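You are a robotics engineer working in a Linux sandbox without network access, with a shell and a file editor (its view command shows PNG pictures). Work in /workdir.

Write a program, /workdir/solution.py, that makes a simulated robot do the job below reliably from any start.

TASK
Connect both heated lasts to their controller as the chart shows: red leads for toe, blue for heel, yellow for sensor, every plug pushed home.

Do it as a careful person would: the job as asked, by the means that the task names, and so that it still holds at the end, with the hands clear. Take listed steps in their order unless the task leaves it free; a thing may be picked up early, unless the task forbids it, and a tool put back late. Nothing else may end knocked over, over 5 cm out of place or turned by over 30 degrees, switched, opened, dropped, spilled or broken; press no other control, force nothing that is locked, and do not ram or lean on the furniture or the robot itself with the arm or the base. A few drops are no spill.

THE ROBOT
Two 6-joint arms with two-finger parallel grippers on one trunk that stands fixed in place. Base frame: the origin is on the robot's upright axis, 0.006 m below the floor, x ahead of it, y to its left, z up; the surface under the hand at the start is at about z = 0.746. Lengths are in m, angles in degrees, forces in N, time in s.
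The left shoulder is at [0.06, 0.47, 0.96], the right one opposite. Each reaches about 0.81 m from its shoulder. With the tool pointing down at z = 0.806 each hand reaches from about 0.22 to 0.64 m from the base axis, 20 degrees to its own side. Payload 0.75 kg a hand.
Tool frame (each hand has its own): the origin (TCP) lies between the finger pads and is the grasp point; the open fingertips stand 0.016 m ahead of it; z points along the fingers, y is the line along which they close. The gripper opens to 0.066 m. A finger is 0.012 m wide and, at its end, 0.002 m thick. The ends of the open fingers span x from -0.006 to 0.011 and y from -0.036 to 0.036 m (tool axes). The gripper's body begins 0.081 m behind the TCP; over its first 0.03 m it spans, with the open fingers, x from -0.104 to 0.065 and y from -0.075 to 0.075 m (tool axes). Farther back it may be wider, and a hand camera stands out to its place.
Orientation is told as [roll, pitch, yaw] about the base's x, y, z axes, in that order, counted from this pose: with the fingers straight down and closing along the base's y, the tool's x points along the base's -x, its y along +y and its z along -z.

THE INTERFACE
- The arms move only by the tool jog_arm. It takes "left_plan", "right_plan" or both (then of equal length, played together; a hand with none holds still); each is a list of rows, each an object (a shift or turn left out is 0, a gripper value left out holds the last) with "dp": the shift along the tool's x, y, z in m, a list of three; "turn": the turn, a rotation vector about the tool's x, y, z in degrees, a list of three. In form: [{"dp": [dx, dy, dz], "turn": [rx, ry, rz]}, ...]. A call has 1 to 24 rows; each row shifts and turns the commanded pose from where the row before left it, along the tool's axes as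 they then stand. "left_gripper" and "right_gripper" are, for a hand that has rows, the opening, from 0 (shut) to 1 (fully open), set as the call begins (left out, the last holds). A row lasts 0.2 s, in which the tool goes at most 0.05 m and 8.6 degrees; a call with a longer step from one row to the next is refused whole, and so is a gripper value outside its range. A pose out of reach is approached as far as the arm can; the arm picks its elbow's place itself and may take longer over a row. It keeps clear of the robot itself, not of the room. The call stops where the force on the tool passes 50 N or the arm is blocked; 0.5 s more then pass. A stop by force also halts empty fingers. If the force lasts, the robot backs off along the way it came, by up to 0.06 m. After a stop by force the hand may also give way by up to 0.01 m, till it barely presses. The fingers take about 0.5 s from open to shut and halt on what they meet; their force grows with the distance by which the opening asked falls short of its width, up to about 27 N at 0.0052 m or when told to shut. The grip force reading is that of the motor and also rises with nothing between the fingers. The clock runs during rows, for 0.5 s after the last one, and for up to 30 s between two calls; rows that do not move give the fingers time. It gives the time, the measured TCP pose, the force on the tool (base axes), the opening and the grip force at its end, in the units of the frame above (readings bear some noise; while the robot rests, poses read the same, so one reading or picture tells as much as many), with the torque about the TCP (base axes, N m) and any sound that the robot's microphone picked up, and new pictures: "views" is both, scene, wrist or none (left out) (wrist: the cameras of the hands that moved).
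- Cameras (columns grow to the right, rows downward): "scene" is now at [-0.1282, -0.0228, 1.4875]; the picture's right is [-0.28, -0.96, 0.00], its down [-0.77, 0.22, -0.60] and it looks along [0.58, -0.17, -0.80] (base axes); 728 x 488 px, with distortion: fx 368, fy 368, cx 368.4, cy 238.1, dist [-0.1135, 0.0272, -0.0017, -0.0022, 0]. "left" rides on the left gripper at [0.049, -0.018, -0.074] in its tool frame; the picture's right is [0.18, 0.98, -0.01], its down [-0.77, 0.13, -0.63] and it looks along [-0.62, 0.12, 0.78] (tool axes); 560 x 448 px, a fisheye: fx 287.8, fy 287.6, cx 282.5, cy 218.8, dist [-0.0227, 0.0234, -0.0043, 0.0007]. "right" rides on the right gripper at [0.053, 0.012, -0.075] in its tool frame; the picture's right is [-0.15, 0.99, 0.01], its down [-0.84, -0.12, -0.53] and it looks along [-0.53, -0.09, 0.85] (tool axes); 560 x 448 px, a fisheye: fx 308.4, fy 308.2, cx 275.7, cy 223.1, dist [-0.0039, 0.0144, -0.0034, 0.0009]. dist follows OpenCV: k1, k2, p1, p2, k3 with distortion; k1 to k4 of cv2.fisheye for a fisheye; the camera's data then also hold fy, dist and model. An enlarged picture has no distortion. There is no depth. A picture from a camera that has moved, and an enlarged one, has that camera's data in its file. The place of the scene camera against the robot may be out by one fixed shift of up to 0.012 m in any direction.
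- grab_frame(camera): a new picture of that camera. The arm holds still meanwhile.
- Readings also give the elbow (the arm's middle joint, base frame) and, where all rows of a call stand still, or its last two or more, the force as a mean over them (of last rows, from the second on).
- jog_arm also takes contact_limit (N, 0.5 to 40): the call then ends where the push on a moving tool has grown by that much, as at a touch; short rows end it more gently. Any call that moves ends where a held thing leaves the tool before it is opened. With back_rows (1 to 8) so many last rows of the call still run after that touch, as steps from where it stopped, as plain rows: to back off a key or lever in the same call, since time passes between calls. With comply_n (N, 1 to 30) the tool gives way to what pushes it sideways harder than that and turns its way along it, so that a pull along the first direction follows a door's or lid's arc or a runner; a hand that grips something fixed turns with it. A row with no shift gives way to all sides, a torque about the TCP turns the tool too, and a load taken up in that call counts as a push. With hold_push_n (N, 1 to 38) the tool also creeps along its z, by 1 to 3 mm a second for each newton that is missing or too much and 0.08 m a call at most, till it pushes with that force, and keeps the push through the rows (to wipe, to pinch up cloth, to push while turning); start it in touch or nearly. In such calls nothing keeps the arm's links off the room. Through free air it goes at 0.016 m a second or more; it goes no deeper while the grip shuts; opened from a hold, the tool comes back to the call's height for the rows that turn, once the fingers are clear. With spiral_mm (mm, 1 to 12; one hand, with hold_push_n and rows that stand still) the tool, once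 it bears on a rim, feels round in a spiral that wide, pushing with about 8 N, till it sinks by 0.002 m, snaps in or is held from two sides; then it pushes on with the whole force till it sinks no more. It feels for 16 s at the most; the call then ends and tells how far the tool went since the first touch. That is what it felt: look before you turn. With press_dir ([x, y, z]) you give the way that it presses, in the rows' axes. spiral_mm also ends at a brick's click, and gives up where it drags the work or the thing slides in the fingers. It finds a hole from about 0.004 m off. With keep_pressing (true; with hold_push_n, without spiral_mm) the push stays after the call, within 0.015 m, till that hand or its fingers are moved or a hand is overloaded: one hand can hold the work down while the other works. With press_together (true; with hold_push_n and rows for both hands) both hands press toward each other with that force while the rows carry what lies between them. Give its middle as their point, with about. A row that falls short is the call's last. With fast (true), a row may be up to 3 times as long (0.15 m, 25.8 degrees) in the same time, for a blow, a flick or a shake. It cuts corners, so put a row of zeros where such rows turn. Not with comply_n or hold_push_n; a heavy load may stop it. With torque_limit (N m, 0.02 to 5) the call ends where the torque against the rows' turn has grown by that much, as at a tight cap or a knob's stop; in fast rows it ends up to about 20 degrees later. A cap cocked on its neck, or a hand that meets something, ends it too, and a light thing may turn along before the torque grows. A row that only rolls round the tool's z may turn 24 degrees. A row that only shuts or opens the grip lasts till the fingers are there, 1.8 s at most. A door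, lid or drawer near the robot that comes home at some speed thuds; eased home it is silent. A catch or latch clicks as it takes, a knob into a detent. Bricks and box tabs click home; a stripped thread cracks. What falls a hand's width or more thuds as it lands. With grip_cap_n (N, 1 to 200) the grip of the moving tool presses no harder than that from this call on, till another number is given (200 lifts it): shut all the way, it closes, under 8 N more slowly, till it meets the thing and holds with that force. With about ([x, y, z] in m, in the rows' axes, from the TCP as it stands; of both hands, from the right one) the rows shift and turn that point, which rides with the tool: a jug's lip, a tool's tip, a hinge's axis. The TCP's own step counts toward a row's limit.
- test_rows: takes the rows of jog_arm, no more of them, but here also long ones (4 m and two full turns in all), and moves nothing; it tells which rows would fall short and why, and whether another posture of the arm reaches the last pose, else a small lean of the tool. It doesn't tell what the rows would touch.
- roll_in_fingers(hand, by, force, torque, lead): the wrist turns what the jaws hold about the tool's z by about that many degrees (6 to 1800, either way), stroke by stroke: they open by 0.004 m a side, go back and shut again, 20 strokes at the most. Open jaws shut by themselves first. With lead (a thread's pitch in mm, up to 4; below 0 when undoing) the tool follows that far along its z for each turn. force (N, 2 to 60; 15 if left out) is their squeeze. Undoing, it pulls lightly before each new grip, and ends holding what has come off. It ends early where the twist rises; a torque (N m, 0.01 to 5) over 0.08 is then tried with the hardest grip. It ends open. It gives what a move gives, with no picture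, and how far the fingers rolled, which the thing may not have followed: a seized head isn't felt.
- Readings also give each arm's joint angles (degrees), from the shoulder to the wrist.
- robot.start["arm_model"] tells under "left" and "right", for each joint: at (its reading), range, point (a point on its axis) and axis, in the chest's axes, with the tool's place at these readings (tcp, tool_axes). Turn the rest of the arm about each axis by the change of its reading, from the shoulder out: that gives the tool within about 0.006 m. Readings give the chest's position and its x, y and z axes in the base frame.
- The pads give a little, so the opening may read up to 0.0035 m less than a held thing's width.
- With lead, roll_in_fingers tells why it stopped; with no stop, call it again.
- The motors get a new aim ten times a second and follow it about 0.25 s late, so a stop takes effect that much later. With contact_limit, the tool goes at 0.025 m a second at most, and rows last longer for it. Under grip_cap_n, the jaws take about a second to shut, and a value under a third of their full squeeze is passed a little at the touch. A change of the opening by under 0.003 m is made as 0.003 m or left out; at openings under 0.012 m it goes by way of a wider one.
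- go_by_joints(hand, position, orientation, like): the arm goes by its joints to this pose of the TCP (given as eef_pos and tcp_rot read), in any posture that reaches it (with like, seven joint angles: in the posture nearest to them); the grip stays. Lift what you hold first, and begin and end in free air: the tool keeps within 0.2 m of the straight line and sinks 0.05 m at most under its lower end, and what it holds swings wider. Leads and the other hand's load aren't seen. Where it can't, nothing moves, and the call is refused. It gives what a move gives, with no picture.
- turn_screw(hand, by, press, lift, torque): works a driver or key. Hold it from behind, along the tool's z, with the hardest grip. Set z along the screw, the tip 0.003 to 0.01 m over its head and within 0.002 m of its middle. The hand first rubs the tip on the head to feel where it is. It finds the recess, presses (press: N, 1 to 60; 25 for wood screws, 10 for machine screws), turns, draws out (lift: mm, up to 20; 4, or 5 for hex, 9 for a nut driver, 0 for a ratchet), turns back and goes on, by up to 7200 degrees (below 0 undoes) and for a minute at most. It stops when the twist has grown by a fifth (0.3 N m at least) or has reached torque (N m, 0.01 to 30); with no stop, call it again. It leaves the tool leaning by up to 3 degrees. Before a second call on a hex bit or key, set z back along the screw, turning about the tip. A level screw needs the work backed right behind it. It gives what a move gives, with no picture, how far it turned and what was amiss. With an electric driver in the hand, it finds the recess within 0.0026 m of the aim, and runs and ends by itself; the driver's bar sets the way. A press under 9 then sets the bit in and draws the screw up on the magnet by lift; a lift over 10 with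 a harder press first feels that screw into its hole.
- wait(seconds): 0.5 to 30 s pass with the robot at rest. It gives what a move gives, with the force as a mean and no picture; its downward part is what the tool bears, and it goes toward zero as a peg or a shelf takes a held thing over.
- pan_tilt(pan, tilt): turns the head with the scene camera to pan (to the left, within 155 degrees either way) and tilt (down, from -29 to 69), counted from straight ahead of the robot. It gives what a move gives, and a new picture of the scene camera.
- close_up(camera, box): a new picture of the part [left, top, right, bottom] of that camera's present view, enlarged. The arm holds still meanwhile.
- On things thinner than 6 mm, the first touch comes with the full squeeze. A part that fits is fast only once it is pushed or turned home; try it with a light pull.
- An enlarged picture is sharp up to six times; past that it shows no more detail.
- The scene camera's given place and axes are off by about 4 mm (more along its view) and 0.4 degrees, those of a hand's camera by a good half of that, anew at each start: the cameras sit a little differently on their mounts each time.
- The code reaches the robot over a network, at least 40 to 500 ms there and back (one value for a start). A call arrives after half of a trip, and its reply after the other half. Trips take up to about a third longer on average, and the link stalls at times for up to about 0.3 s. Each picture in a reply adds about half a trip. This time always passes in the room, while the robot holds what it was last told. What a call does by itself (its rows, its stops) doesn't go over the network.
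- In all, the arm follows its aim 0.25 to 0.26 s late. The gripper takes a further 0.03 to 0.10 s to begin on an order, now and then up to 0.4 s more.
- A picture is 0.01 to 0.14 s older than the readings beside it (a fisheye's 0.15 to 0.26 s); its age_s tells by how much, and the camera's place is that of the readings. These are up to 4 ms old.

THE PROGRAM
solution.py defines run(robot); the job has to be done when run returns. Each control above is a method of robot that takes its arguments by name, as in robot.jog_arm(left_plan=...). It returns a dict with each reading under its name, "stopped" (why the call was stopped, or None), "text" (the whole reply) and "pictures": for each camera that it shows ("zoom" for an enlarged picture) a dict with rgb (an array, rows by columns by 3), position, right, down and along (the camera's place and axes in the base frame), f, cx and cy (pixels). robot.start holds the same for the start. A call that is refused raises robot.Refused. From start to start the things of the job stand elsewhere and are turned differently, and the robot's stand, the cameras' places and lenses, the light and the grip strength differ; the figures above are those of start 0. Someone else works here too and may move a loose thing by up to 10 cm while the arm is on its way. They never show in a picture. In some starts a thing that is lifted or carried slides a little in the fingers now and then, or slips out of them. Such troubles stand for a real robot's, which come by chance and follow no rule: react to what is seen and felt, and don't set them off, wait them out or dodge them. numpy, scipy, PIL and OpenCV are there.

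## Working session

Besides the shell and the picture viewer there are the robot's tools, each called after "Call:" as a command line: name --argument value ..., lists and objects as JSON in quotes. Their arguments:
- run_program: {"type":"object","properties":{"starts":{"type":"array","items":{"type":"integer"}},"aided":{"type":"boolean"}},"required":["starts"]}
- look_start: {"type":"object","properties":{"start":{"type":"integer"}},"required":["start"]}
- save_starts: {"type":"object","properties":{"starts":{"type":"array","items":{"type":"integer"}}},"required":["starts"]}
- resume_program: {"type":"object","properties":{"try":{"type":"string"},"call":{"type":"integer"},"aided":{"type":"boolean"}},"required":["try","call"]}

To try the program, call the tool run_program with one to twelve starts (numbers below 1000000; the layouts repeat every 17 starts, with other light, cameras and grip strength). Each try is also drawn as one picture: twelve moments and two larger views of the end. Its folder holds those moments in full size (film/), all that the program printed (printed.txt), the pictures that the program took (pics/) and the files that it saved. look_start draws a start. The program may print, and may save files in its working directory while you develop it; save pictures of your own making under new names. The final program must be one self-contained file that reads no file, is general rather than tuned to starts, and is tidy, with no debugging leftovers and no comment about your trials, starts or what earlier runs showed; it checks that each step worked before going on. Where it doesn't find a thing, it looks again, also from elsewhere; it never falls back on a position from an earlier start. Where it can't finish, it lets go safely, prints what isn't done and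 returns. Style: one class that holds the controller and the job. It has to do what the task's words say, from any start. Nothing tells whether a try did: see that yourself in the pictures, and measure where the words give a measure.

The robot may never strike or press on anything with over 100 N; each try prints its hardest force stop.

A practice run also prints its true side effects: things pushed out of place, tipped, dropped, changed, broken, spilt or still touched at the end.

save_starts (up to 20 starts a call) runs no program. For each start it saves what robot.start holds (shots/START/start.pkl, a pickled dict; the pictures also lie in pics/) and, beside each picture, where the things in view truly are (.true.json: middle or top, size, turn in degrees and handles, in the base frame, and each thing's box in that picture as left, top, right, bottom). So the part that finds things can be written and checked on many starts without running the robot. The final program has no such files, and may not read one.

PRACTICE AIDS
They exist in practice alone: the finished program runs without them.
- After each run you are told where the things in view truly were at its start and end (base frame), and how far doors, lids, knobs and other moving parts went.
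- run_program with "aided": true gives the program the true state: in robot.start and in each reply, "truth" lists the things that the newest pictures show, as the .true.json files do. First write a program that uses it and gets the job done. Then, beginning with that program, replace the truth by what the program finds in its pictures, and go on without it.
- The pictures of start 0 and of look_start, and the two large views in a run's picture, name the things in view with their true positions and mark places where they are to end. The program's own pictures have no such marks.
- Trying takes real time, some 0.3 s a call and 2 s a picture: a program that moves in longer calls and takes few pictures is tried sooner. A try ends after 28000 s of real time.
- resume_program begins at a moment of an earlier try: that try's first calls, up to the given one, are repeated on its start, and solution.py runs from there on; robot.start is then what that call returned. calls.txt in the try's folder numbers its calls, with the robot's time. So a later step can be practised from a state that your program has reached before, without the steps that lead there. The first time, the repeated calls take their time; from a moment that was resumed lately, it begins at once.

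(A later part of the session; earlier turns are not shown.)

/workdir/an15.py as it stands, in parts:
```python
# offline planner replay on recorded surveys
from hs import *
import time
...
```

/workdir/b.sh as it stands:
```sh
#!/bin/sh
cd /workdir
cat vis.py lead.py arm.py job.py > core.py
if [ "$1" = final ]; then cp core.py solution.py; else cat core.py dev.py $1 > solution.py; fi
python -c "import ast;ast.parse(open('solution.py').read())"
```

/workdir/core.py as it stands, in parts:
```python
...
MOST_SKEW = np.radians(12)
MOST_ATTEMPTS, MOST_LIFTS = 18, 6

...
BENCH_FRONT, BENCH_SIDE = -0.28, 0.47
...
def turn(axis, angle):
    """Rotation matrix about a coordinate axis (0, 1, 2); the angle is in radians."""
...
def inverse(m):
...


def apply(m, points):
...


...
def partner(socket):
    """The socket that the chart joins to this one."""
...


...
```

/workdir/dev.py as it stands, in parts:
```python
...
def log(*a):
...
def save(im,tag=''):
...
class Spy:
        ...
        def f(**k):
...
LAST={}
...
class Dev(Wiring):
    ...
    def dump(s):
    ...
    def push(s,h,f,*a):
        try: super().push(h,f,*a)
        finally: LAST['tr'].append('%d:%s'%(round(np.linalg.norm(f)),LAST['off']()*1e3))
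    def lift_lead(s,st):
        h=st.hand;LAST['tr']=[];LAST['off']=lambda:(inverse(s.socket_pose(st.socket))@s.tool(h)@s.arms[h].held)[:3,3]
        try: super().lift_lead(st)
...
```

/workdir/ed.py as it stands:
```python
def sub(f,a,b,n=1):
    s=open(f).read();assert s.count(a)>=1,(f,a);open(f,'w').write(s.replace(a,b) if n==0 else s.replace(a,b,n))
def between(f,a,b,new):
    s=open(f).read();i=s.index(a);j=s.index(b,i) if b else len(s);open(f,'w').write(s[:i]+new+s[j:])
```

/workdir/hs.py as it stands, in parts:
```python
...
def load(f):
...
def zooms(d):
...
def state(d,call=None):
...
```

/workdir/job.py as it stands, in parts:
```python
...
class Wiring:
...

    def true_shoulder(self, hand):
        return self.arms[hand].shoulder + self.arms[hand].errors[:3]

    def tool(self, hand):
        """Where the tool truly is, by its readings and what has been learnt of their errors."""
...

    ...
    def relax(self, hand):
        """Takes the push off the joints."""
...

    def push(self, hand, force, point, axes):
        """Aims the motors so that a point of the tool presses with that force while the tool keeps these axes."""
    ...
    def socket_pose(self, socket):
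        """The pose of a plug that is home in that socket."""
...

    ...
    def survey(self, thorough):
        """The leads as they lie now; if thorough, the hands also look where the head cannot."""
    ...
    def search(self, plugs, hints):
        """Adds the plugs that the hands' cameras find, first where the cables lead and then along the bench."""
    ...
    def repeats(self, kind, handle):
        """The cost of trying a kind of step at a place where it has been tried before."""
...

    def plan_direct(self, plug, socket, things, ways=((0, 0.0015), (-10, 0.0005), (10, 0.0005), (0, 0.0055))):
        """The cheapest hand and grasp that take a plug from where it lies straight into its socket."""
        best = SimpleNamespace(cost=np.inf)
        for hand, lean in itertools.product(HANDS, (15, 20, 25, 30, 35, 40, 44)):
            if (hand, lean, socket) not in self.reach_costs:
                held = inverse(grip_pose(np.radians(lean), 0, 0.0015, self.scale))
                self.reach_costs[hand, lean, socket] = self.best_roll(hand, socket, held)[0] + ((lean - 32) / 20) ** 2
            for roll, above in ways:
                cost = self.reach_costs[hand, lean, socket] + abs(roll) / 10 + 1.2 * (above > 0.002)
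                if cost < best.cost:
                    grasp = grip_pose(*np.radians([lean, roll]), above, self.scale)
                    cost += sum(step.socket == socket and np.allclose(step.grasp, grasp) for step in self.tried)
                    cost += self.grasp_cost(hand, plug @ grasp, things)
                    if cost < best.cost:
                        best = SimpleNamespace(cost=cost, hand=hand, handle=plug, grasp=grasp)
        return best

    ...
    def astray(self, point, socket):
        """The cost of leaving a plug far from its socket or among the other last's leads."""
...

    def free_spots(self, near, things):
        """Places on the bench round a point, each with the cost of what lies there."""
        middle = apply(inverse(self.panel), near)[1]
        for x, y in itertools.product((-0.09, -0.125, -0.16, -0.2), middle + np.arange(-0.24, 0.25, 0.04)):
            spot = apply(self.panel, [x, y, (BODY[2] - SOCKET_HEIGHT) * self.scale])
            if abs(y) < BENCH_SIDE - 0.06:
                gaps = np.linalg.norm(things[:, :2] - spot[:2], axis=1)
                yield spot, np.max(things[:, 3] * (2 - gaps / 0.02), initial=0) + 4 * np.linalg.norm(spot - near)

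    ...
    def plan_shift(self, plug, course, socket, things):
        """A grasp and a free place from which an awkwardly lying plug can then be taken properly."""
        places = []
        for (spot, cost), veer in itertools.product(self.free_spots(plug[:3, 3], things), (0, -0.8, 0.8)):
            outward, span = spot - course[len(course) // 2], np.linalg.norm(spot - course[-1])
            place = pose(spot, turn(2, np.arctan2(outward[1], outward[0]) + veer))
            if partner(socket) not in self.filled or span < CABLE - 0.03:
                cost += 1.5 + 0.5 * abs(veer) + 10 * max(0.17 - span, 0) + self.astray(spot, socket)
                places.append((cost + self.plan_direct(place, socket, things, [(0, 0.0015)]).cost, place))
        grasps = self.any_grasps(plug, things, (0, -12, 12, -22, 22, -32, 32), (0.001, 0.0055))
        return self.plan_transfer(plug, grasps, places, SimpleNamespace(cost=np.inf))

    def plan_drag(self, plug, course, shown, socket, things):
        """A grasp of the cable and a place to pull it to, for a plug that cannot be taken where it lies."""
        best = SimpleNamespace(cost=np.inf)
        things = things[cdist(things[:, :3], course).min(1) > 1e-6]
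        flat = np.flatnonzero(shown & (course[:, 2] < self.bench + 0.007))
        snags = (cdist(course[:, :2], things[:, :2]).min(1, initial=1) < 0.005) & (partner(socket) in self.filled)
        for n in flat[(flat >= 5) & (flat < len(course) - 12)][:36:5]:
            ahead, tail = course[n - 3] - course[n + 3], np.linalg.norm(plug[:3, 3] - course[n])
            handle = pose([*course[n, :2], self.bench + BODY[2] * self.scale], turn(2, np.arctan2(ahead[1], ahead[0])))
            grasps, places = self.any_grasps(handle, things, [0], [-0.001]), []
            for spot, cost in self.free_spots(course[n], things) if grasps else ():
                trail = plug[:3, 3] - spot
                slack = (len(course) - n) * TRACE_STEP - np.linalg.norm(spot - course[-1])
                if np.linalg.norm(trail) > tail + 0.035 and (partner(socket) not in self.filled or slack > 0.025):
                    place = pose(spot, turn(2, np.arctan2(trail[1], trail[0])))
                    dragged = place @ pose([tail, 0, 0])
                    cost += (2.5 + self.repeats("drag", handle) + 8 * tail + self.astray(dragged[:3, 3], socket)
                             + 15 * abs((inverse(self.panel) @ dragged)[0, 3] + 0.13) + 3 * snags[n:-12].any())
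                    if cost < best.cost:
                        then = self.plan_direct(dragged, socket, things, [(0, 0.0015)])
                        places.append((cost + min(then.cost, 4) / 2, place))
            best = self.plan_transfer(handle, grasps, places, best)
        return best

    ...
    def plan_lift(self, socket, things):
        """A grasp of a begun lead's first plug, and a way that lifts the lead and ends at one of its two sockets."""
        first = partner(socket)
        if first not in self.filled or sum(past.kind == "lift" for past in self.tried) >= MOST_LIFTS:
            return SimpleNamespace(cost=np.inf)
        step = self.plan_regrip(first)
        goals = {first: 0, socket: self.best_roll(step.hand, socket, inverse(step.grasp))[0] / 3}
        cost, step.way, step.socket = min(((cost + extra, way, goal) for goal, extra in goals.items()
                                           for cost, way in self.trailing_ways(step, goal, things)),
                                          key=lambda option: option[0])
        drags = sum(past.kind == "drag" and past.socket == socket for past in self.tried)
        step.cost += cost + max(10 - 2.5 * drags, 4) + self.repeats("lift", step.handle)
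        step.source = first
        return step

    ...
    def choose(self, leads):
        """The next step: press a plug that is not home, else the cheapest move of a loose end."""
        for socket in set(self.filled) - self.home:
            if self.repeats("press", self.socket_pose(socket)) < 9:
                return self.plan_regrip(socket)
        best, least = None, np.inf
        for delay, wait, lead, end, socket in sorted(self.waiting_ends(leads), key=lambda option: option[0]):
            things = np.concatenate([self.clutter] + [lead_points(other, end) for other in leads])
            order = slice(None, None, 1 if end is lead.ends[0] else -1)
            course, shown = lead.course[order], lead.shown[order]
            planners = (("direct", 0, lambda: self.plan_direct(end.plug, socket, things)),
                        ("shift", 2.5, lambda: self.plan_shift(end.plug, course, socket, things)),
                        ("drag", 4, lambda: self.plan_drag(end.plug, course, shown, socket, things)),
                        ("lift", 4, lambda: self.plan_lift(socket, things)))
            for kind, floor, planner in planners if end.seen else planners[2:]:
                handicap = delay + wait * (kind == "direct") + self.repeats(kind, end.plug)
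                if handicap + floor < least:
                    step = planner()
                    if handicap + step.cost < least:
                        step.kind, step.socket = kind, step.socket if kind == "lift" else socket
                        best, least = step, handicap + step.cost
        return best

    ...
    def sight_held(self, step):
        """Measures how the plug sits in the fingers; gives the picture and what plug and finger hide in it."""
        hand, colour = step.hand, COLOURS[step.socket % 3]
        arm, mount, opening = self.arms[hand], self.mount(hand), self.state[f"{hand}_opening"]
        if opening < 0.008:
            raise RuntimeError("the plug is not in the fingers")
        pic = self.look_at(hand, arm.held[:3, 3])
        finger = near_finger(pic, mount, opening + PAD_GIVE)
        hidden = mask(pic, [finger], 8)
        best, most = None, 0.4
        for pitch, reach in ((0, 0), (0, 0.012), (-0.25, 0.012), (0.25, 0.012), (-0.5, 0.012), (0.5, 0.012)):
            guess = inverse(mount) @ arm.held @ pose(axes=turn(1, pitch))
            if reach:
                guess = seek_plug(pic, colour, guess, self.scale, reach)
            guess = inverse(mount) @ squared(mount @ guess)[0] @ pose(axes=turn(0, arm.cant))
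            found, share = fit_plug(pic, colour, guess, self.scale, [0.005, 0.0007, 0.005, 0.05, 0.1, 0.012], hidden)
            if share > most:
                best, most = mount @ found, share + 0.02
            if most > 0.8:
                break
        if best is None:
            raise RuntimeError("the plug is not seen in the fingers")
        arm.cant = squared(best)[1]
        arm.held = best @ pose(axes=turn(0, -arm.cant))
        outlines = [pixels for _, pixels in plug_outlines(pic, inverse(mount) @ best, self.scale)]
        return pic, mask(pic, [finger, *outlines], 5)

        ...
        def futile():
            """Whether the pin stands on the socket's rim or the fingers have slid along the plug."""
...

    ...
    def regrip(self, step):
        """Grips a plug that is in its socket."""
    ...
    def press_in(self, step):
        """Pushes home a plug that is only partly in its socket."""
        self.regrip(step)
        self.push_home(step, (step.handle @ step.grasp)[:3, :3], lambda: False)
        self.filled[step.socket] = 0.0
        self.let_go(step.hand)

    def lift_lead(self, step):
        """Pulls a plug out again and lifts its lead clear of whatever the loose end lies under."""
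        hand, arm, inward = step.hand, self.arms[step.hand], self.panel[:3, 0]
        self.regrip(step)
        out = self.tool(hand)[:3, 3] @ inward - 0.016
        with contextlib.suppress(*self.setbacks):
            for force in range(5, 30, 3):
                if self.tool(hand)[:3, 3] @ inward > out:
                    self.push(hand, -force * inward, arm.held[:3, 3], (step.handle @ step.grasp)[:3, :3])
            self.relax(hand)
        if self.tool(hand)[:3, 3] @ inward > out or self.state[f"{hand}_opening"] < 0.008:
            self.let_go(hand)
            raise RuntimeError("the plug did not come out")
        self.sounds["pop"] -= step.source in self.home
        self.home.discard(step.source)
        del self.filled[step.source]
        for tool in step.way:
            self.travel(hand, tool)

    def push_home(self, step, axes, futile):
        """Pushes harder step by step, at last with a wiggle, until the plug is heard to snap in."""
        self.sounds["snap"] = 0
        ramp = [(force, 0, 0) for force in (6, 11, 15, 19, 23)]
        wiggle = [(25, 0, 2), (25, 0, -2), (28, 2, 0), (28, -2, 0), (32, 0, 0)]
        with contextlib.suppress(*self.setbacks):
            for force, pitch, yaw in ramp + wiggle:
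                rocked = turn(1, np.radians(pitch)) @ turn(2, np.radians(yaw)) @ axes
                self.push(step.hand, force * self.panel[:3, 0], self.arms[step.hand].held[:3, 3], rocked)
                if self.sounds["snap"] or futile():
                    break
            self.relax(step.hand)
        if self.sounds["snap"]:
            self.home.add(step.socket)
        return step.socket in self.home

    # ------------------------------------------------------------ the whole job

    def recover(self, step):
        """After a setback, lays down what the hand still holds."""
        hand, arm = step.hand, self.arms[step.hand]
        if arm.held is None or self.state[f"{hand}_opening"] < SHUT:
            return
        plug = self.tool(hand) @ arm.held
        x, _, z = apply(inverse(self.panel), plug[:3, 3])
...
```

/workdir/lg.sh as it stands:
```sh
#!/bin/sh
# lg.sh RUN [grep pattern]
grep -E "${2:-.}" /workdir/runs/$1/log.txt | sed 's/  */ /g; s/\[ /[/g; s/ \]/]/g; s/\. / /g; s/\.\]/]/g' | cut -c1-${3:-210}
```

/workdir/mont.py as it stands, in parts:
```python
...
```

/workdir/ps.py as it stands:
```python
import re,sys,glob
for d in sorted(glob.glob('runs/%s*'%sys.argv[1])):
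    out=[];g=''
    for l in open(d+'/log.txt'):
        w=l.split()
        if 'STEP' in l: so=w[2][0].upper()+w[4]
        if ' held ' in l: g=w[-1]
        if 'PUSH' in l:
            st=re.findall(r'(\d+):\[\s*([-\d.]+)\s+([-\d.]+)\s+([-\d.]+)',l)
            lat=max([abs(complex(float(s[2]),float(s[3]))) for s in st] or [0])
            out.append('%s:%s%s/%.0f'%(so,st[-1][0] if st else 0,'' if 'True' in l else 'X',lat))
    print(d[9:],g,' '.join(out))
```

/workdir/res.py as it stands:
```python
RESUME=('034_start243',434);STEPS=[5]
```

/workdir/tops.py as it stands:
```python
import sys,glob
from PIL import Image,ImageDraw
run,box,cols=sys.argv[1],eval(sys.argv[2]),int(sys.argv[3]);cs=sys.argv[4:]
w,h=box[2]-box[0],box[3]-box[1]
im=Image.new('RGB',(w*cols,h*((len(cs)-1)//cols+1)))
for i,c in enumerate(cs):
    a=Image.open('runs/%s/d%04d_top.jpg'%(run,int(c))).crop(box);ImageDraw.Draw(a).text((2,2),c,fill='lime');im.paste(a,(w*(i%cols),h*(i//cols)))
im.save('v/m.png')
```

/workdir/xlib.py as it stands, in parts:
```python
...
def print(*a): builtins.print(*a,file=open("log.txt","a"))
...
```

View /workdir/v/m.png

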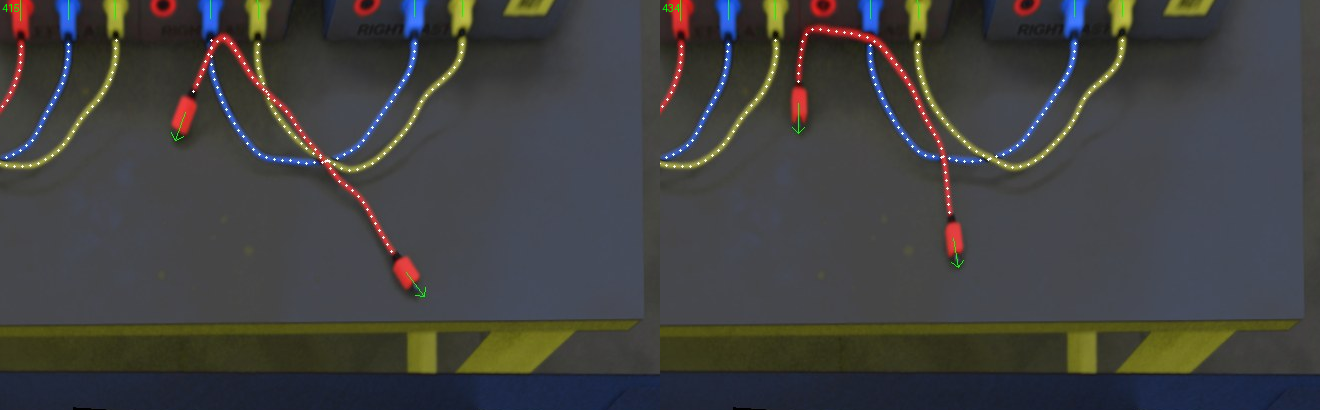

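```bash
cd /workdir && python - <<'E'
from ed import *
sub('dev.py',"finally: LAST['tr'].append('%d:%s'%(round(np.linalg.norm(f)),LAST['off']()*1e3))","""finally:
            LAST['tr'].append('%d:%s'%(round(np.linalg.norm(f)),LAST['off']()*1e3))
            log('   f',round(np.linalg.norm(f)),np.round(s.state[h+'_force']@s.panel[:3,:3]),np.array(s.state[h+'_wrist_torque']@s.panel[:3,:3]),'rot',np.degrees(Rotation.from_matrix(s.tool(h)[:3,:3]@a[1].T).as_rotvec()@s.panel[:3,:3]),'off',LAST['off']()*1e3)""")
E
echo "RESUME=('041_start286',360);STEPS=[2]" > res.py;./b.sh res.py; ls runs/041_start286/s03*; python ps.py 041
```

```text
runs/041_start286/s0300.pkl
runs/041_start286/s0328.pkl
runs/041_start286/s0360.pkl
runs/041_start286/s0378.pkl
runs/041_start286/s0395.pkl
start272 25.0 R10:15/0 R7:15/1 R4:15/0 L1:19/1 R5:11/1 L2:19/1 R6:15/0 R9:11/0 L0:19/1 L3:19/1 R11:19/1 R8:15/0
start273 32.2 R10:11/1 R7:11/1 R9:11/1 R6:11/1 R8:15/0 R11:19/0 L5:25/1 L2:19/1 L0:15/1 L3:15/1 R4:11/1 L1:23/2
start274 25.1 R10:19/1 R7:15/1 L2:15/1 R5:19/1 R9:19/1 R6:15/1 L1:15/1 L4:11/1 L0:15/0 L3:15/1 R8:19/1 R11:15/0
start275 26.4 L0:15/1 L3:15/0 R9:11/0 R10:15/0 R7:25X/5 R7:25/3 R6:6X/1 R6:11/1 L2:25/1 R5:15/1 R8:15/1 R11:15/1 R4:11/2 L1:23/1
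start277 21.7 L4:11/0 L2:11/1 R5:11/1 L1:11/1 L3:11/1 L0:11/1 R8:11/0 R11:15/1 R7:6/0 R10:6/1 R9:6/0 R6:11/1 R7:11/1
start280 33.4 R7:15/1 R10:15/1 L4:15/2 L1:19/1 L2:6X/4 L2:6X/2 L2:19/2 L5:19/2 R11:15/1 R8:15/0 L3:15/2 L0:15/1 R6:15/1 R9:19/0
start281 30.6 R7:15/1 R10:11/1 R11:15/1 R8:15/1 L1:15/0 L4:11/0 R9:11/0 R6:11/0 L2:15/1 L5:6X/2 L5:6X/1 L5:11/0 L0:11/1 L3:11/1
start282 22.4 R10:11/1 L5:15/1 L2:19/1 R7:11/1 R9:15/1 R6:11/2 L1:11/0 L4:11/1 L0:6X/5 R11:15/0 R8:15/1 L3:15/1 L0:11/0
start283 33.0 L1:15/1 L4:11/0 R7:11/1 R10:11/1 L2:15/1 L5:6X/1 L5:6X/5 L5:15/1 R8:6X/1 R8:15/1 R11:15/2 L3:11/0 L0:11/0 R6:15/1 R9:11/1
start285 26.6 L1:15/1 L4:15/1 R10:19/1 R7:15/1 R9:15/1 R6:19/1 L2:19/1 L5:15/1 L3:19/1 L0:19/1 R8:15/1 R11:15/1
start286 33.2 L1:15/0 R10:15/0 R7:6X/8 R7:15/0 L4:11/0 L2:15/1 L5:6X/0 L5:15/1 L0:15/1 L3:19/1 R11:19/1 R8:25X/24 R8:23X/1 R8:19X/1 R8:19X/1
start288 32.8 R7:11/1 R10:11/1 L0:15/0 L3:11/1 R4:15/2 L1:11/0 L2:6X/1 L2:11/1 R5:11/1 R8:15/1 R11:15/1 R6:11/1 R9:11/1
```

Call:
resume_program --try "041_start286" --call 360

```text
start 286: the program ran to its end; ended at 729 s after 41 calls; force stops 0; side effects: none; picture: runs/042_start286/film.png
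truly, at the start (base frame, m): red lead middle [0.354, 0.196, 0.737]; red plug middle [0.405, 0.363, 0.741], turned -94.0 degrees; red plug middle [0.311, 0.028, 0.741], turned -118.0 degrees; blue lead middle [0.479, 0.157, 0.739]; blue plug middle [0.515, 0.321, 0.742], turned -117.0 degrees; blue plug middle [0.513, -0.01, 0.741], turned -112.0 degrees; yellow lead middle [0.47, 0.296, 0.737]; yellow plug middle [0.426, 0.466, 0.741], turned -40.0 degrees; yellow plug middle [0.514, 0.128, 0.741], turned -137.0 degrees; red lead middle [0.354, -0.189, 0.74]; red plug middle [0.302, -0.028, 0.741], turned -79.0 degrees; red plug middle [0.332, -0.356, 0.741], turned -116.0 degrees; blue lead middle [0.481, -0.246, 0.737]; blue plug middle [0.459, -0.073, 0.741], turned -76.0 degrees; blue plug middle [0.483, -0.42, 0.741], turned -104.0 degrees; yellow lead middle [0.363, -0.241, 0.737]
truly, at the end (base frame, m): red lead middle [0.458, 0.212, 0.765]; red plug middle [0.538, 0.311, 0.776], turned 27.0 degrees; red plug middle [0.541, 0.116, 0.776], turned -126.0 degrees; blue lead middle [0.459, 0.167, 0.761]; blue plug middle [0.538, 0.265, 0.776], turned -31.0 degrees; blue plug middle [0.54, 0.07, 0.776], turned -150.0 degrees; yellow lead middle [0.459, 0.123, 0.763]; yellow plug middle [0.541, 0.22, 0.776], turned 37.0 degrees; yellow plug middle [0.544, 0.025, 0.776], turned 158.0 degrees; red lead middle [0.484, -0.08, 0.761]; red plug middle [0.488, 0.0, 0.742], turned -91.0 degrees; red plug middle [0.349, -0.156, 0.743], turned -169.0 degrees; blue lead middle [0.463, -0.164, 0.759]; blue plug middle [0.543, -0.066, 0.776], turned -2.0 degrees; blue plug middle [0.544, -0.262, 0.776], turned 163.0 degrees; yellow lead middle [0.464, -0.208, 0.762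]
```

```bash
cd /workdir && ./lg.sh 042_start286 "STEP| f |!!|plug \[" 150; python mont.py v/m.png 3 0.8 runs/041_start286/d0346_ring.jpg runs/041_start286/d0366_plug.jpg runs/041_start286/d0384_plug.jpg
```

```text
 363 STEP right yellow 8 cost 0.6 at [-23.1 -113.6 0] [0 0 0] grasp [-30 0 -0] z11 SHIFT-press 
 366 plug [0.82] [1.8 -0.5 -0.7] [14.6 -2.5 3.4]
 370 f 6 [-22 -13 5] [0.1 -0.1 -0] rot [0.1 -0 -0.5] off [-5.3 -0.2 -0.9]
 371 f 11 [-29 -13 7] [-0.2 0.1 -0.2] rot [0.4 0.2 -0.3] off [-4.1 -0.3 -0.8]
 372 f 15 [-25 -8 6] [-0.2 0.6 -0.2] rot [0.5 -0 -0.3] off [-2 -0.3 -0.8]
 373 !! jog_arm None ['heard: snap']
 373 f 19 [-38 -13 10] [-0.5 0.4 -0.3] rot [0.4 0.1 -0.4] off [-0.7 -0.1 -0.9]
 381 STEP right red 9 cost 2.8 at [-237.9 -263.7 -32.6] [-0 -0 -147.5] grasp [0 12 -0] z13 SHIFT-shift [-200 -143.7 -32.6] [0 0 174.2]
 384 plug [0.95] [0.9 1.5 -4.5] [-2.9 0.5 -3.4]
 386 plug [0.9] [0.1 0.3 0.5] [4.8 0.2 0.6]
```

View /workdir/v/m.png

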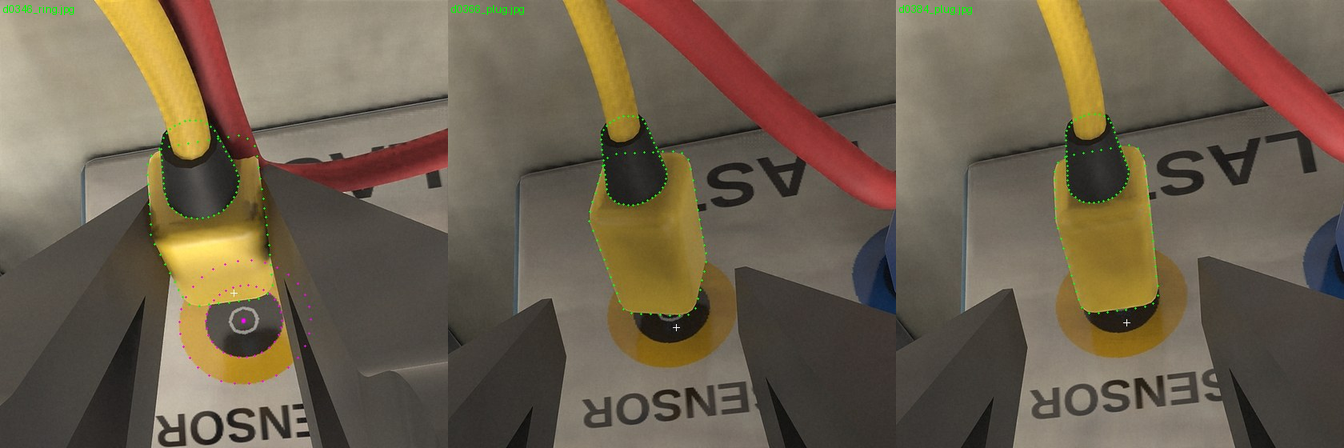

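```bash
cd /workdir && python - <<'E'
from ed import *
between('job.py','''    def push_home(self, step, axes, futile):''','''    # ------------------------------------------------------------ the whole job''','''    def push_home(self, step, axes, futile):
        """Pushes harder step by step, at last with a wiggle, until the plug is heard to snap in.

        Once the arm has been stopped at some force, the pushes stay below that.
        """
        hand, most = step.hand, np.inf
        self.sounds["snap"] = 0
        ramp = [(force, 0, 0) for force in (6, 11, 15, 19, 23)]
        wiggle = [(force, *rock) for force in (21, 26, 32) for rock in ((0, 2), (0, -2), (2, 0), (-2, 0), (0, 0))]
        for force, pitch, yaw in ramp + wiggle:
            rocked = turn(1, np.radians(pitch)) @ turn(2, np.radians(yaw)) @ axes
            try:
                self.push(hand, min(force, most) * self.panel[:3, 0], self.arms[hand].held[:3, 3], rocked)
            except self.setbacks:
                most = min(force, most) - 3
            if self.sounds["snap"] or futile() or not self.holds_plug(hand) or most < 15:
                break
        with contextlib.suppress(*self.setbacks):
            self.relax(hand)
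        if self.sounds["snap"]:
            self.home.add(step.socket)
        return step.socket in self.home

''')
sub('job.py','''    def true_shoulder(self, hand):''','''    def holds_plug(self, hand):
        return self.state[f"{hand}_opening"] > 0.008

    def true_shoulder(self, hand):''')
sub('job.py','''        if opening < 0.008:
''','''        if not self.holds_plug(hand):
''')
sub('job.py','''or self.state[f"{hand}_opening"] < 0.008:''','''or not self.holds_plug(hand):''')
sub('job.py','''        self.regrip(step)
        self.push_home(step, (step.handle @ step.grasp)[:3, :3], lambda: False)
''','''        self.regrip(step)
        tool = self.tool(step.hand)
        self.push_home(step, (step.handle @ step.grasp)[:3, :3],
                       lambda: not -0.004 < (self.tool(step.hand) - tool)[:3, 3] @ self.panel[:3, 0] < 0.014)
''')
sub('job.py','''if self.repeats("press", self.socket_pose(socket)) < 9:''','''if self.tries("press", socket) < MOST_PRESSES:''')
sub('job.py','''    def plan_direct(self''','''    def tries(self, kind, socket):
        return sum(step.kind == kind and step.socket == socket for step in self.tried)

    def plan_direct(self''')
sub('job.py','''        drags = sum(past.kind == "drag" and past.socket == socket for past in self.tried)
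        step.cost += cost + max(10 - 2.5 * drags, 4) + self.repeats("lift", step.handle)''','''        step.cost += cost + max(10 - 2.5 * self.tries("drag", socket), 4) + self.repeats("lift", step.handle)''')
sub('job.py','''sum(past.kind == "lift" for past in self.tried) >= MOST_LIFTS''','''self.tries("lift", first) + self.tries("lift", socket) >= MOST_LIFTS''')
sub('vis.py','MOST_ATTEMPTS, MOST_LIFTS = 18, 6','MOST_ATTEMPTS, MOST_PRESSES, MOST_LIFTS = 18, 7, 3')
sub('job.py','''    def free_spots(self''','''    def overboard(self, course, shift, socket):
        """The cost of moving a free lead's end by so much that its stiff cable may push the other off the bench."""
        before, after = (np.maximum([BENCH_FRONT + 0.03 - x, -y - BENCH_SIDE], 0)
                         for x, y, _ in apply(inverse(self.panel), [course[-1], course[-1] + shift]))
        return 0 if partner(socket) in self.filled else 60 * np.maximum(after - before, 0).sum()

    def free_spots(self''')
sub('job.py','''                cost += 1.5 + 0.5 * abs(veer) + 10 * max(0.17 - span, 0) + self.astray(spot, socket)
''','''                cost += (1.5 + 0.5 * abs(veer) + 10 * max(0.17 - span, 0) + self.astray(spot, socket)
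                         + self.overboard(course, spot - plug[:3, 3], socket))
''')
sub('job.py',''' + 3 * snags[n:-12].any())''',''' + 3 * snags[n:-12].any()
                             + self.overboard(course, spot - course[n], socket))''')
E
./b.sh; awk 'length>120' core.py; python an15.py 041_start286 412 431 2>&1 | tail -3
awk '$1>=455 && $1<=500' runs/041_start277/log.txt | grep -E "STEP|SETB|!!|ring|mv" | sed 's/  */ /g; s/\[ /[/g; s/ \]/]/g; s/\. / /g; s/\.\]/]/g' | cut -c1-110 | head -24;  ./lg.sh 041_start277 "STEP" 90 | sed -n '13,30p'
```

```text
tart286 412 9 ['r##', 'roo', 'b##', 'b##', 'y##', 'y##'] press right 8 0.7 -16,-113,0 [-35.   0.  -0.] z11  t 1.0 0.0
tart286 431 9 ['r##', 'roo', 'b##', 'b##', 'y##', 'y##'] press right 8 0.7 -16,-113,0 [-35.   0.  -0.] z11  t 0.9 0.0
 455 mv [16.4 -26.6 -0.6] [-0 -9 8]
 456 ring 0.00 [0 0 0] plug [-40.4 -20.5 -0.8] [-1.1 1.3 -3.6]
 457 mv [9.1 -19.2 -0.2] [-10 -14 8]
 458 mv [8.9 -19.4 -0.4] [-14 -19 8]
 459 ring 0.00 [0 0 0] plug [-30.2 -21 -0.3] [-1.4 0.8 -2]
 460 mv [8.9 -20.7 -0.5] [-11 -15 10]
 461 mv [7.2 -21.2 -0.8] [-19 -21 11]
 462 mv [3.1 -2.2 2.1] [10 6 -2]
 463 mv [17.4 -26.5 -0.9] [9 -0 -0]
 464 ring 0.00 [0 0 0] plug [-39.7 -20.6 -1.2] [-1.2 3.2 -2.8]
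 465 mv [10.9 -19.9 -1.9] [9 0 -1]
 466 mv [7.8 -20 -2.4] [-12 -17 8]
 467 ring 0.00 [0 0 0] plug [-31.5 -21.3 -2.2] [-1.1 1 -2]
 468 mv [8.4 -20.9 -2.7] [-11 -14 10]
 469 mv [7.2 -22 -3.6] [-20 -23 11]
 470 mv [4.8 -0.6 3.6] [10 6 -2]
 471 mv [16.7 -25.3 -1.1] [8 -3 -1]
 472 ring 0.00 [0 0 0] plug [-40.4 -19.2 -1.3] [-1 3 -2.8]
 473 mv [10.8 -18.3 0.3] [8 1 -1]
 474 mv [8.1 -18.4 -1.8] [-13 -16 8]
 475 ring 0.00 [0 0 0] plug [-30.3 -20 -2] [-1.2 0.4 -1.7]
 476 mv [8.8 -19.5 -1.9] [-14 -18 7]
 477 mv [7 -21.7 -3.8] [-18 -21 10]
 478 mv [3.3 -2 4.1] [9 7 -2]
 314 STEP right yellow 11 cost 0.8 at [-223.6 -346.4 -32.5] [-0 -0 -101.3] grasp [-40 0 -0
 342 STEP right red 6 cost 2.4 at [-65.7 -79.8 -32.5] [0 0 56] grasp [-15 -12 0] z14 SHIFT
 359 STEP right blue 7 cost 0.2 at [-227 44.5 -32.5] [0 0 112.9] grasp [-35 0 -0] z11 
 386 STEP right blue 10 cost 1.0 at [-121.3 -284.6 -32.5] [0 0 -45.7] grasp [-40 0 -0] z11
 412 STEP right red 9 cost 1.0 at [-238.4 -371.7 -32.5] [-0 -0 -110] grasp [-40 0 -0] z11 
 438 STEP right red 6 cost 8.0 at [-49.2 -68.2 -32.5] [0 0 26.2] grasp [-25 0 -0] z12 
 505 STEP right blue 7 cost 3.8 at [-59.7 -66.3 -32.5] [0 0 -9.1] grasp [-15 12 -0] z14 SH
 523 STEP right blue 7 cost 2.8 at [-113.4 -30 -32.5] [0 0 27.3] grasp [-15 0 -0] z11 SHIF
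 540 STEP right red 6 cost 0.2 at [-69 -41.2 -32.5] [0 0 -21.1] grasp [-35 0 -0] z11 
 566 STEP right blue 7 cost 0.6 at [-88.3 -71 -32.5] [0 0 2.9] grasp [-20 0 -0] z12 
 583 STEP right blue 7 cost 1.5 at [-103.8 -74.1 -32.5] [0 0 5.1] grasp [-25 0 -0] z12 
```

```bash
cd /workdir && python tops.py 041_start277 "(560,60,1120,460)" 3 412 438 505 566 583 609; cp v/m.png v/m2.png; python mont.py v/m.png 3 0.7 runs/041_start277/d044*_plug.jpg runs/041_start277/d0459_ring.jpg
```

```text
(no output)
```

View /workdir/v/m2.png

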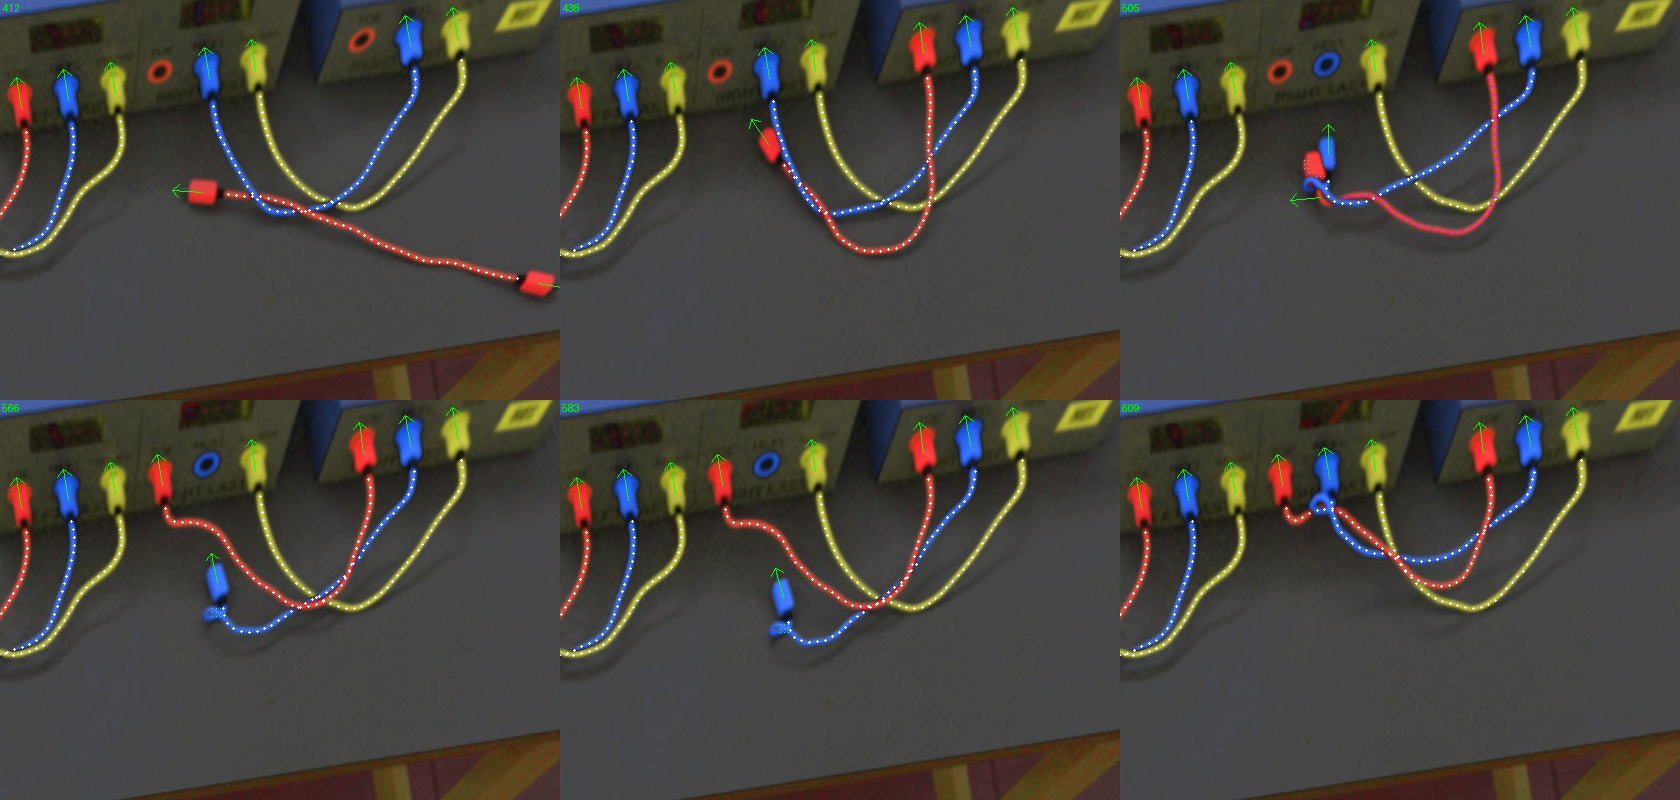

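```bash
cd /workdir && python - <<'E'
import glob,re,collections
R=collections.defaultdict(list)
for d in sorted(glob.glob('runs/02[0-37]_*')+glob.glob('runs/034_*')+glob.glob('runs/041_*')):
    try: T=open(d+'/log.txt').read().split(' STEP ')[1:]
    except: continue
    for t in T:
        l=t.split('\n')[0];c=float(l.split('cost ')[1].split()[0]);k=(re.findall('SHIFT-(\w+)',l) or ['direct'])[0]
        res=(re.findall('SETBACK (.{28})',t) or ['ok'])[0]+('+pop' if 'heard: pop' in t else '')
        if k in('direct','shift'): R[k,min(int(c//2)*2,10)].append((d[-3:],res))
for k in sorted(R): print(k,len(R[k]),dict(collections.Counter(r for _,r in R[k] if r!='ok')))
E
awk '$1>=322 && $1<=412' runs/041_start282/log.txt | grep -E "STEP|SETB|!!|ring|grip|held" | sed 's/  */ /g; s/\[ /[/g; s/ \]/]/g; s/\. / /g; s/\.\]/]/g' | cut -c1-130 | grep -v "^ 3[56]. " ; python tops.py 041_start282 "(100,100,620,500)" 3 $(./lg.sh 041_start282 "STEP left red" | awk '{print $1}' | head -6)
```

```text
('direct', 0) 784 {'the fingers did not close on': 4, 'the plug is not where it was': 2, 'the plug sits badly in the f': 1}
('direct', 2) 102 {'the fingers did not close on': 1, 'the plug is not where it was': 1}
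('direct', 4) 5 {'stopped in row 1 (right hand': 1}
('direct', 8) 1 {'ok+pop': 1}
('shift', 2) 106 {'the fingers did not close on': 3, 'the plug is not where it was': 1}
('shift', 4) 46 {'the fingers did not close on': 4}
('shift', 6) 5 {'the fingers did not close on': 1}
 322 held [0.81] [-0.4 0.1 0.3] [0 -0.2 -0.6] c-2 0.0139 23.0
 322 ring 0.55 [0.3 0.3 0.9] plug [-53.5 -9.2 0.5] [0.3 -0.2 -1.2]
 325 held [0.86] [-0.3 -0 0.1] [-0 0 -0.1] c-1 0.0139 22.0
 325 ring 0.36 [0 -0.2 -0] plug [-38.1 -2.6 0.8] [-0.1 -0.1 -0.9]
 330 held [0.86] [0.1 0 -0.1] [-0 0.1 0] c-1 0.0139 22.3
 330 ring 0.47 [0.1 0.4 -0.1] plug [-50.9 -6.1 1.9] [-0.1 -0.2 -0]
 333 held [0.8] [-0 -0 0] [-0 0.1 -0.1] c-2 0.0139 22.8
 333 ring 0.39 [0 -0.2 0] plug [-37.4 -3.4 -0.3] [-0.1 -0.1 -0.5]
 338 held [0.87] [0.1 0 -0] [0 -0.1 0] c-1 0.0139 22.6
 338 ring 0.38 [0 0.1 0.1] plug [-49.8 -3.8 3.5] [-0.1 -0.3 0.3]
 341 held [0.86] [-0.2 -0.1 0.1] [-0 0.1 -0.4] c-2 0.0139 23.4
 341 ring 0.28 [-0 0 0.2] plug [-36.8 1.1 0.5] [-0.1 0 0]
 346 held [0.86] [0.2 0.1 -0] [0 -0.1 0.3] c-1 0.0139 22.7
 346 ring 0.34 [0 0.2 -0.3] plug [-49.2 -3 2.7] [-0 -0.6 0.7]
 349 held [0.83] [0.2 -0 -0.2] [-0 0.4 -0.2] c-2 0.0139 23.2
 349 ring 0.20 [0 -0.2 0.3] plug [-33.9 4.8 -0.5] [0 0.2 1.1]
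 372 SETBACK the pin did not go in
 381 STEP left red 0 cost 1.8 at [-29 332.6 -34.1] [0 0 -26.5] grasp [-40 10 0] z12 
 390 grip 0.0194 23.2
 390 SETBACK the fingers did not close on the plug's sides
 398 STEP left red 0 cost 3.0 at [-27.6 335.7 -34.1] [0 0 -25.2] grasp [-42 12 0] z12 SHIFT-shift [-90 335.7 -34.1] [0 0 61.7]
 405 grip 0.0194 22.8
 405 SETBACK the fingers did not close on the plug's sides<stdin>:7: SyntaxWarning: invalid escape sequence '\w'
```

View /workdir/v/m.png

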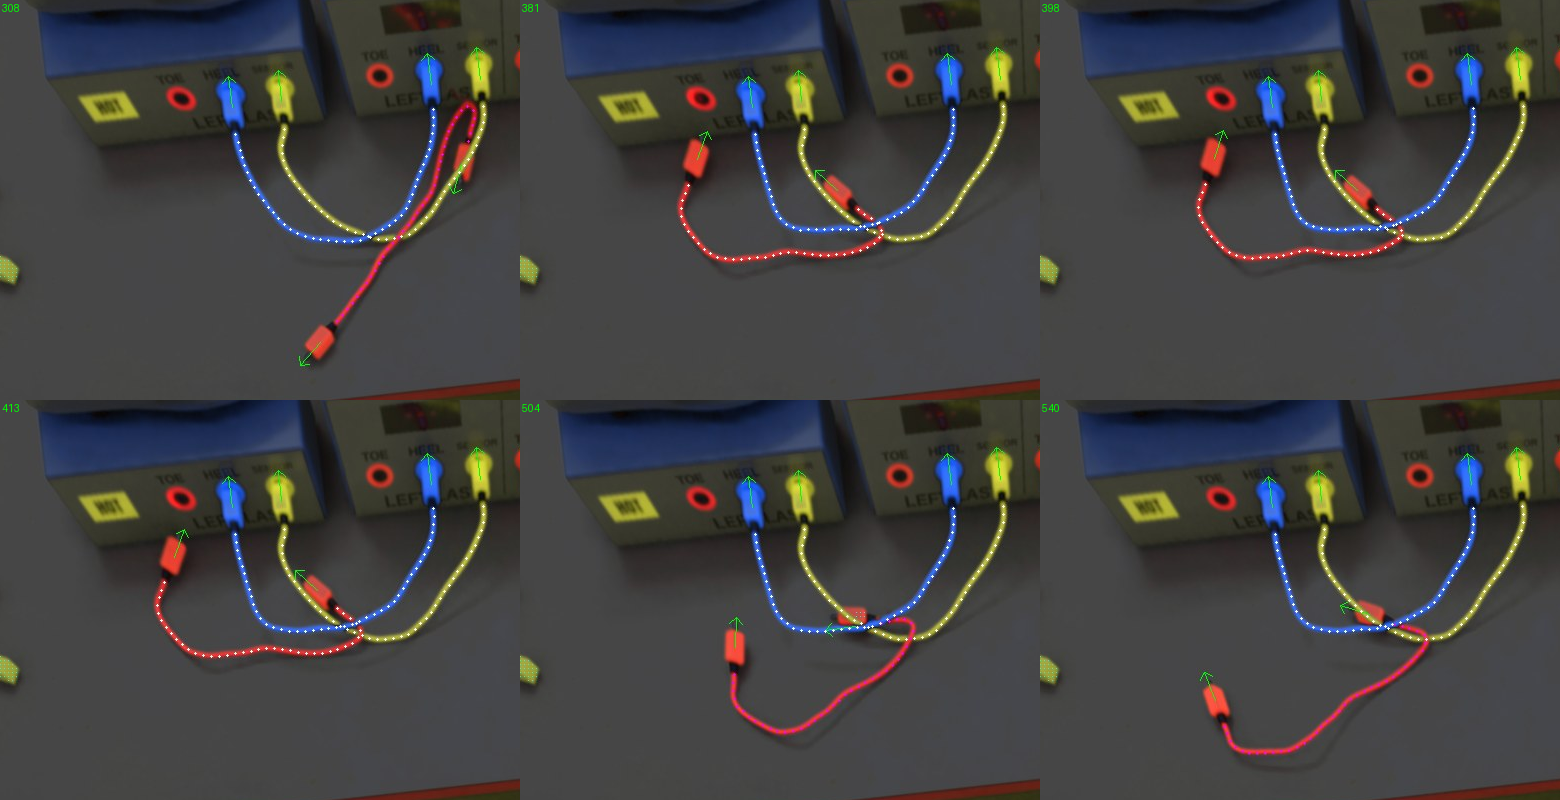

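```bash
cd /workdir && ./lg.sh 041_start282 "STEP" 75 | head -11;  ./lg.sh 041_start286 "STEP" 75 | sed -n '9,11p'; python - <<'E'
from PIL import Image,ImageDraw
import re
def steps(r,pat): return [int(l.split()[0]) for l in open('/workdir/runs/%s/log.txt'%r) if re.search(pat,l)]
A=[('041_start282',c,(50,130,600,530)) for c in steps('041_start282','STEP left (yellow|blue)')[:4]]+[('041_start286',c,(540,130,1090,530)) for c in steps('041_start286','STEP right yellow')[:2]]
im=Image.new('RGB',(1650,800))
for i,(r,c,b) in enumerate(A):
    a=Image.open('/workdir/runs/%s/d%04d_top.jpg'%(r,c)).crop(b);ImageDraw.Draw(a).text((2,2),r+' %d'%c,fill='lime');im.paste(a,(550*(i%3),400*(i//3)))
im.save('/workdir/v/m.png')
E
```

```text
 37 STEP right blue 10 cost 1.8 at [-26 -384.8 -34.1] [0 0 -52.3] grasp [-4
 63 STEP right blue 7 cost 2.2 at [-66.7 -51.6 -34.1] [0 0 46.9] grasp [-30
 82 STEP left yellow 5 cost 3.2 at [-40.2 110.3 -34.1] [0 0 -68] grasp [-40
 112 STEP left yellow 2 cost 1.6 at [-171 275.3 -34.1] [0 0 107.4] grasp [-
 143 STEP right red 6 cost 4.8 at [-25.2 -71.6 -34.1] [0 0 63.8] grasp [-15
 163 STEP right blue 7 cost 0.2 at [-91.4 -45.8 -34.1] [0 0 64.8] grasp [-3
 198 STEP right red 9 cost 0.3 at [-113.6 -303.7 -34.1] [0 0 -86.7] grasp [
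 225 STEP right red 6 cost 0.4 at [-189.9 48.1 -34.1] [0 0 117.6] grasp [-3
 255 STEP left blue 1 cost 0.8 at [-153.9 463.2 -34.1] [0 0 82.2] grasp [-3
 281 STEP left blue 4 cost 2.1 at [-155.3 89.7 -34.1] [0 0 -51.1] grasp [-2
 308 STEP left red 0 cost 1.9 at [-226.8 211.8 -34.1] [0 0 133.9] grasp [-4
 273 STEP left red 3 cost 0.2 at [-246.1 91.4 -32.6] [-0 -0 -110.5] grasp [
 303 STEP right yellow 11 cost 0.8 at [-180.7 -403.7 -32.6] [0 0 -84.5] gra
 331 STEP right yellow 8 cost 1.4 at [-220.2 -79.1 -32.6] [0 0 103.6] grasp
```

View /workdir/v/m.png

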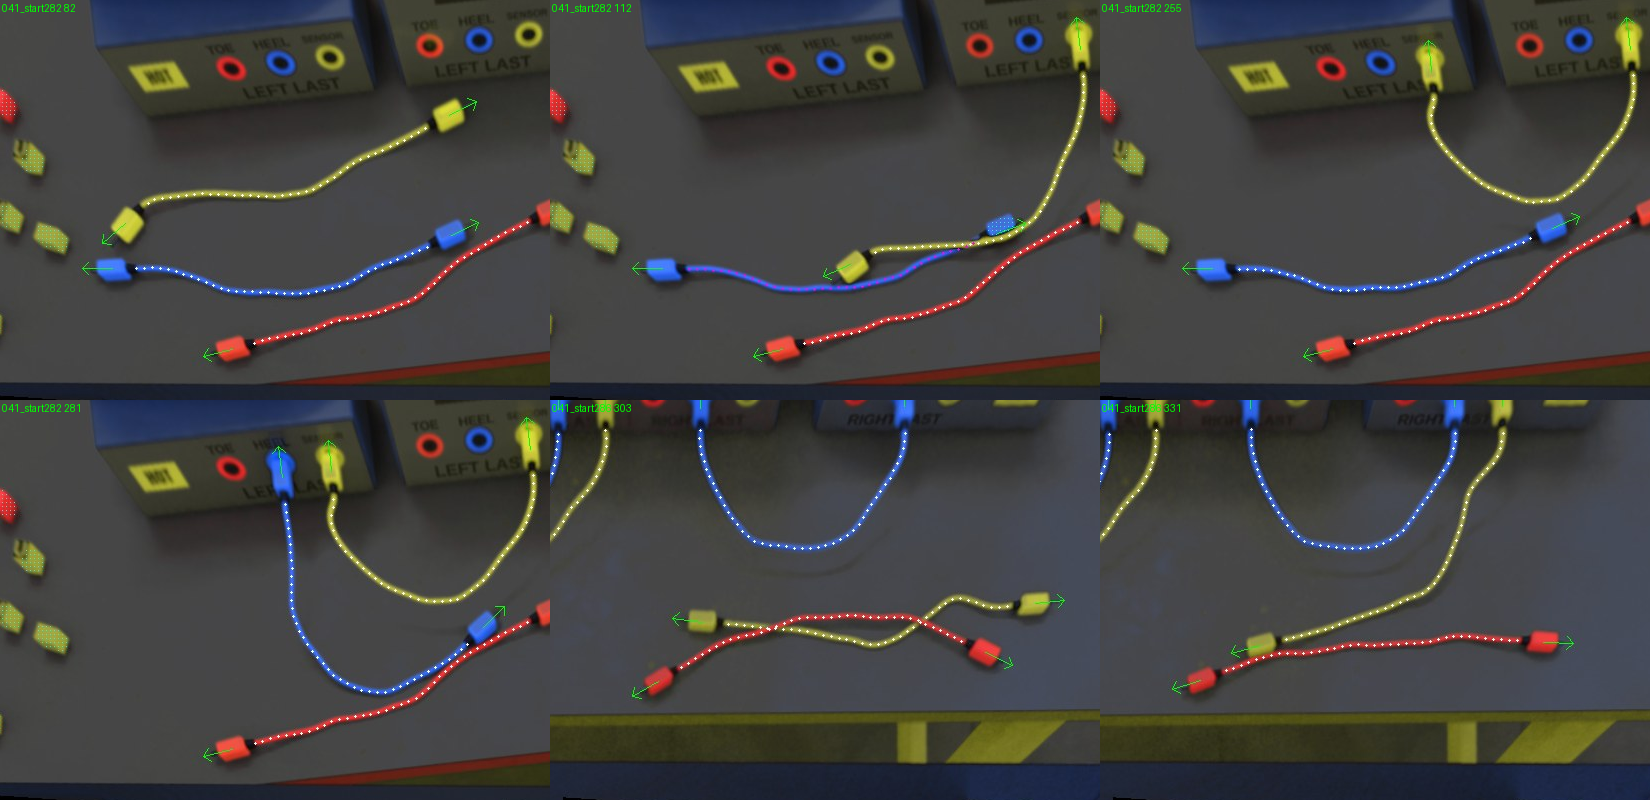

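```bash
cd /workdir && nproc && cat > an23.py <<'E'
# fingertip vs neighbouring cable, and whether that lead then moved
from hs import *
from multiprocessing import Pool
def one(d):
    Z=zooms(d);S=[]
    for l in open(d+'/log.txt'):
        if ' STEP ' in l or ' END ' in l: S.append(l)
    cs=sorted(int(f[-8:-4]) for f in glob.glob(d+'/s0*.pkl'));V=[]
    for l in S:
        c=max(x for x in cs if x<=int(l.split()[0])-3);w=state(d,c);pics=[load(Z[c+k]) for k in (1,2,3)]
        w.bench_pictures=lambda:pics;L=w.survey(False);V.append((l,[(x.colour,x.course,[e.socket for e in x.ends],[e.plug for e in x.ends]) for x in L],w.clutter))
    w=state(d,99999);return d,V,w.tried,w.bench,w.panel,w.scale
if __name__=='__main__':
    with Pool(4) as p: R=p.map(one,sorted(glob.glob('runs/023_*')+glob.glob('runs/027_*')+glob.glob('runs/034_*')+glob.glob('runs/041_*')))
    pickle.dump(R,open('v/surveys.pkl','wb'))
E
time OMP_NUM_THREADS=1 timeout 570 python an23.py
```

```text
2
real	7m57.285s
user	15m16.726s
sys	0m10.776s
```

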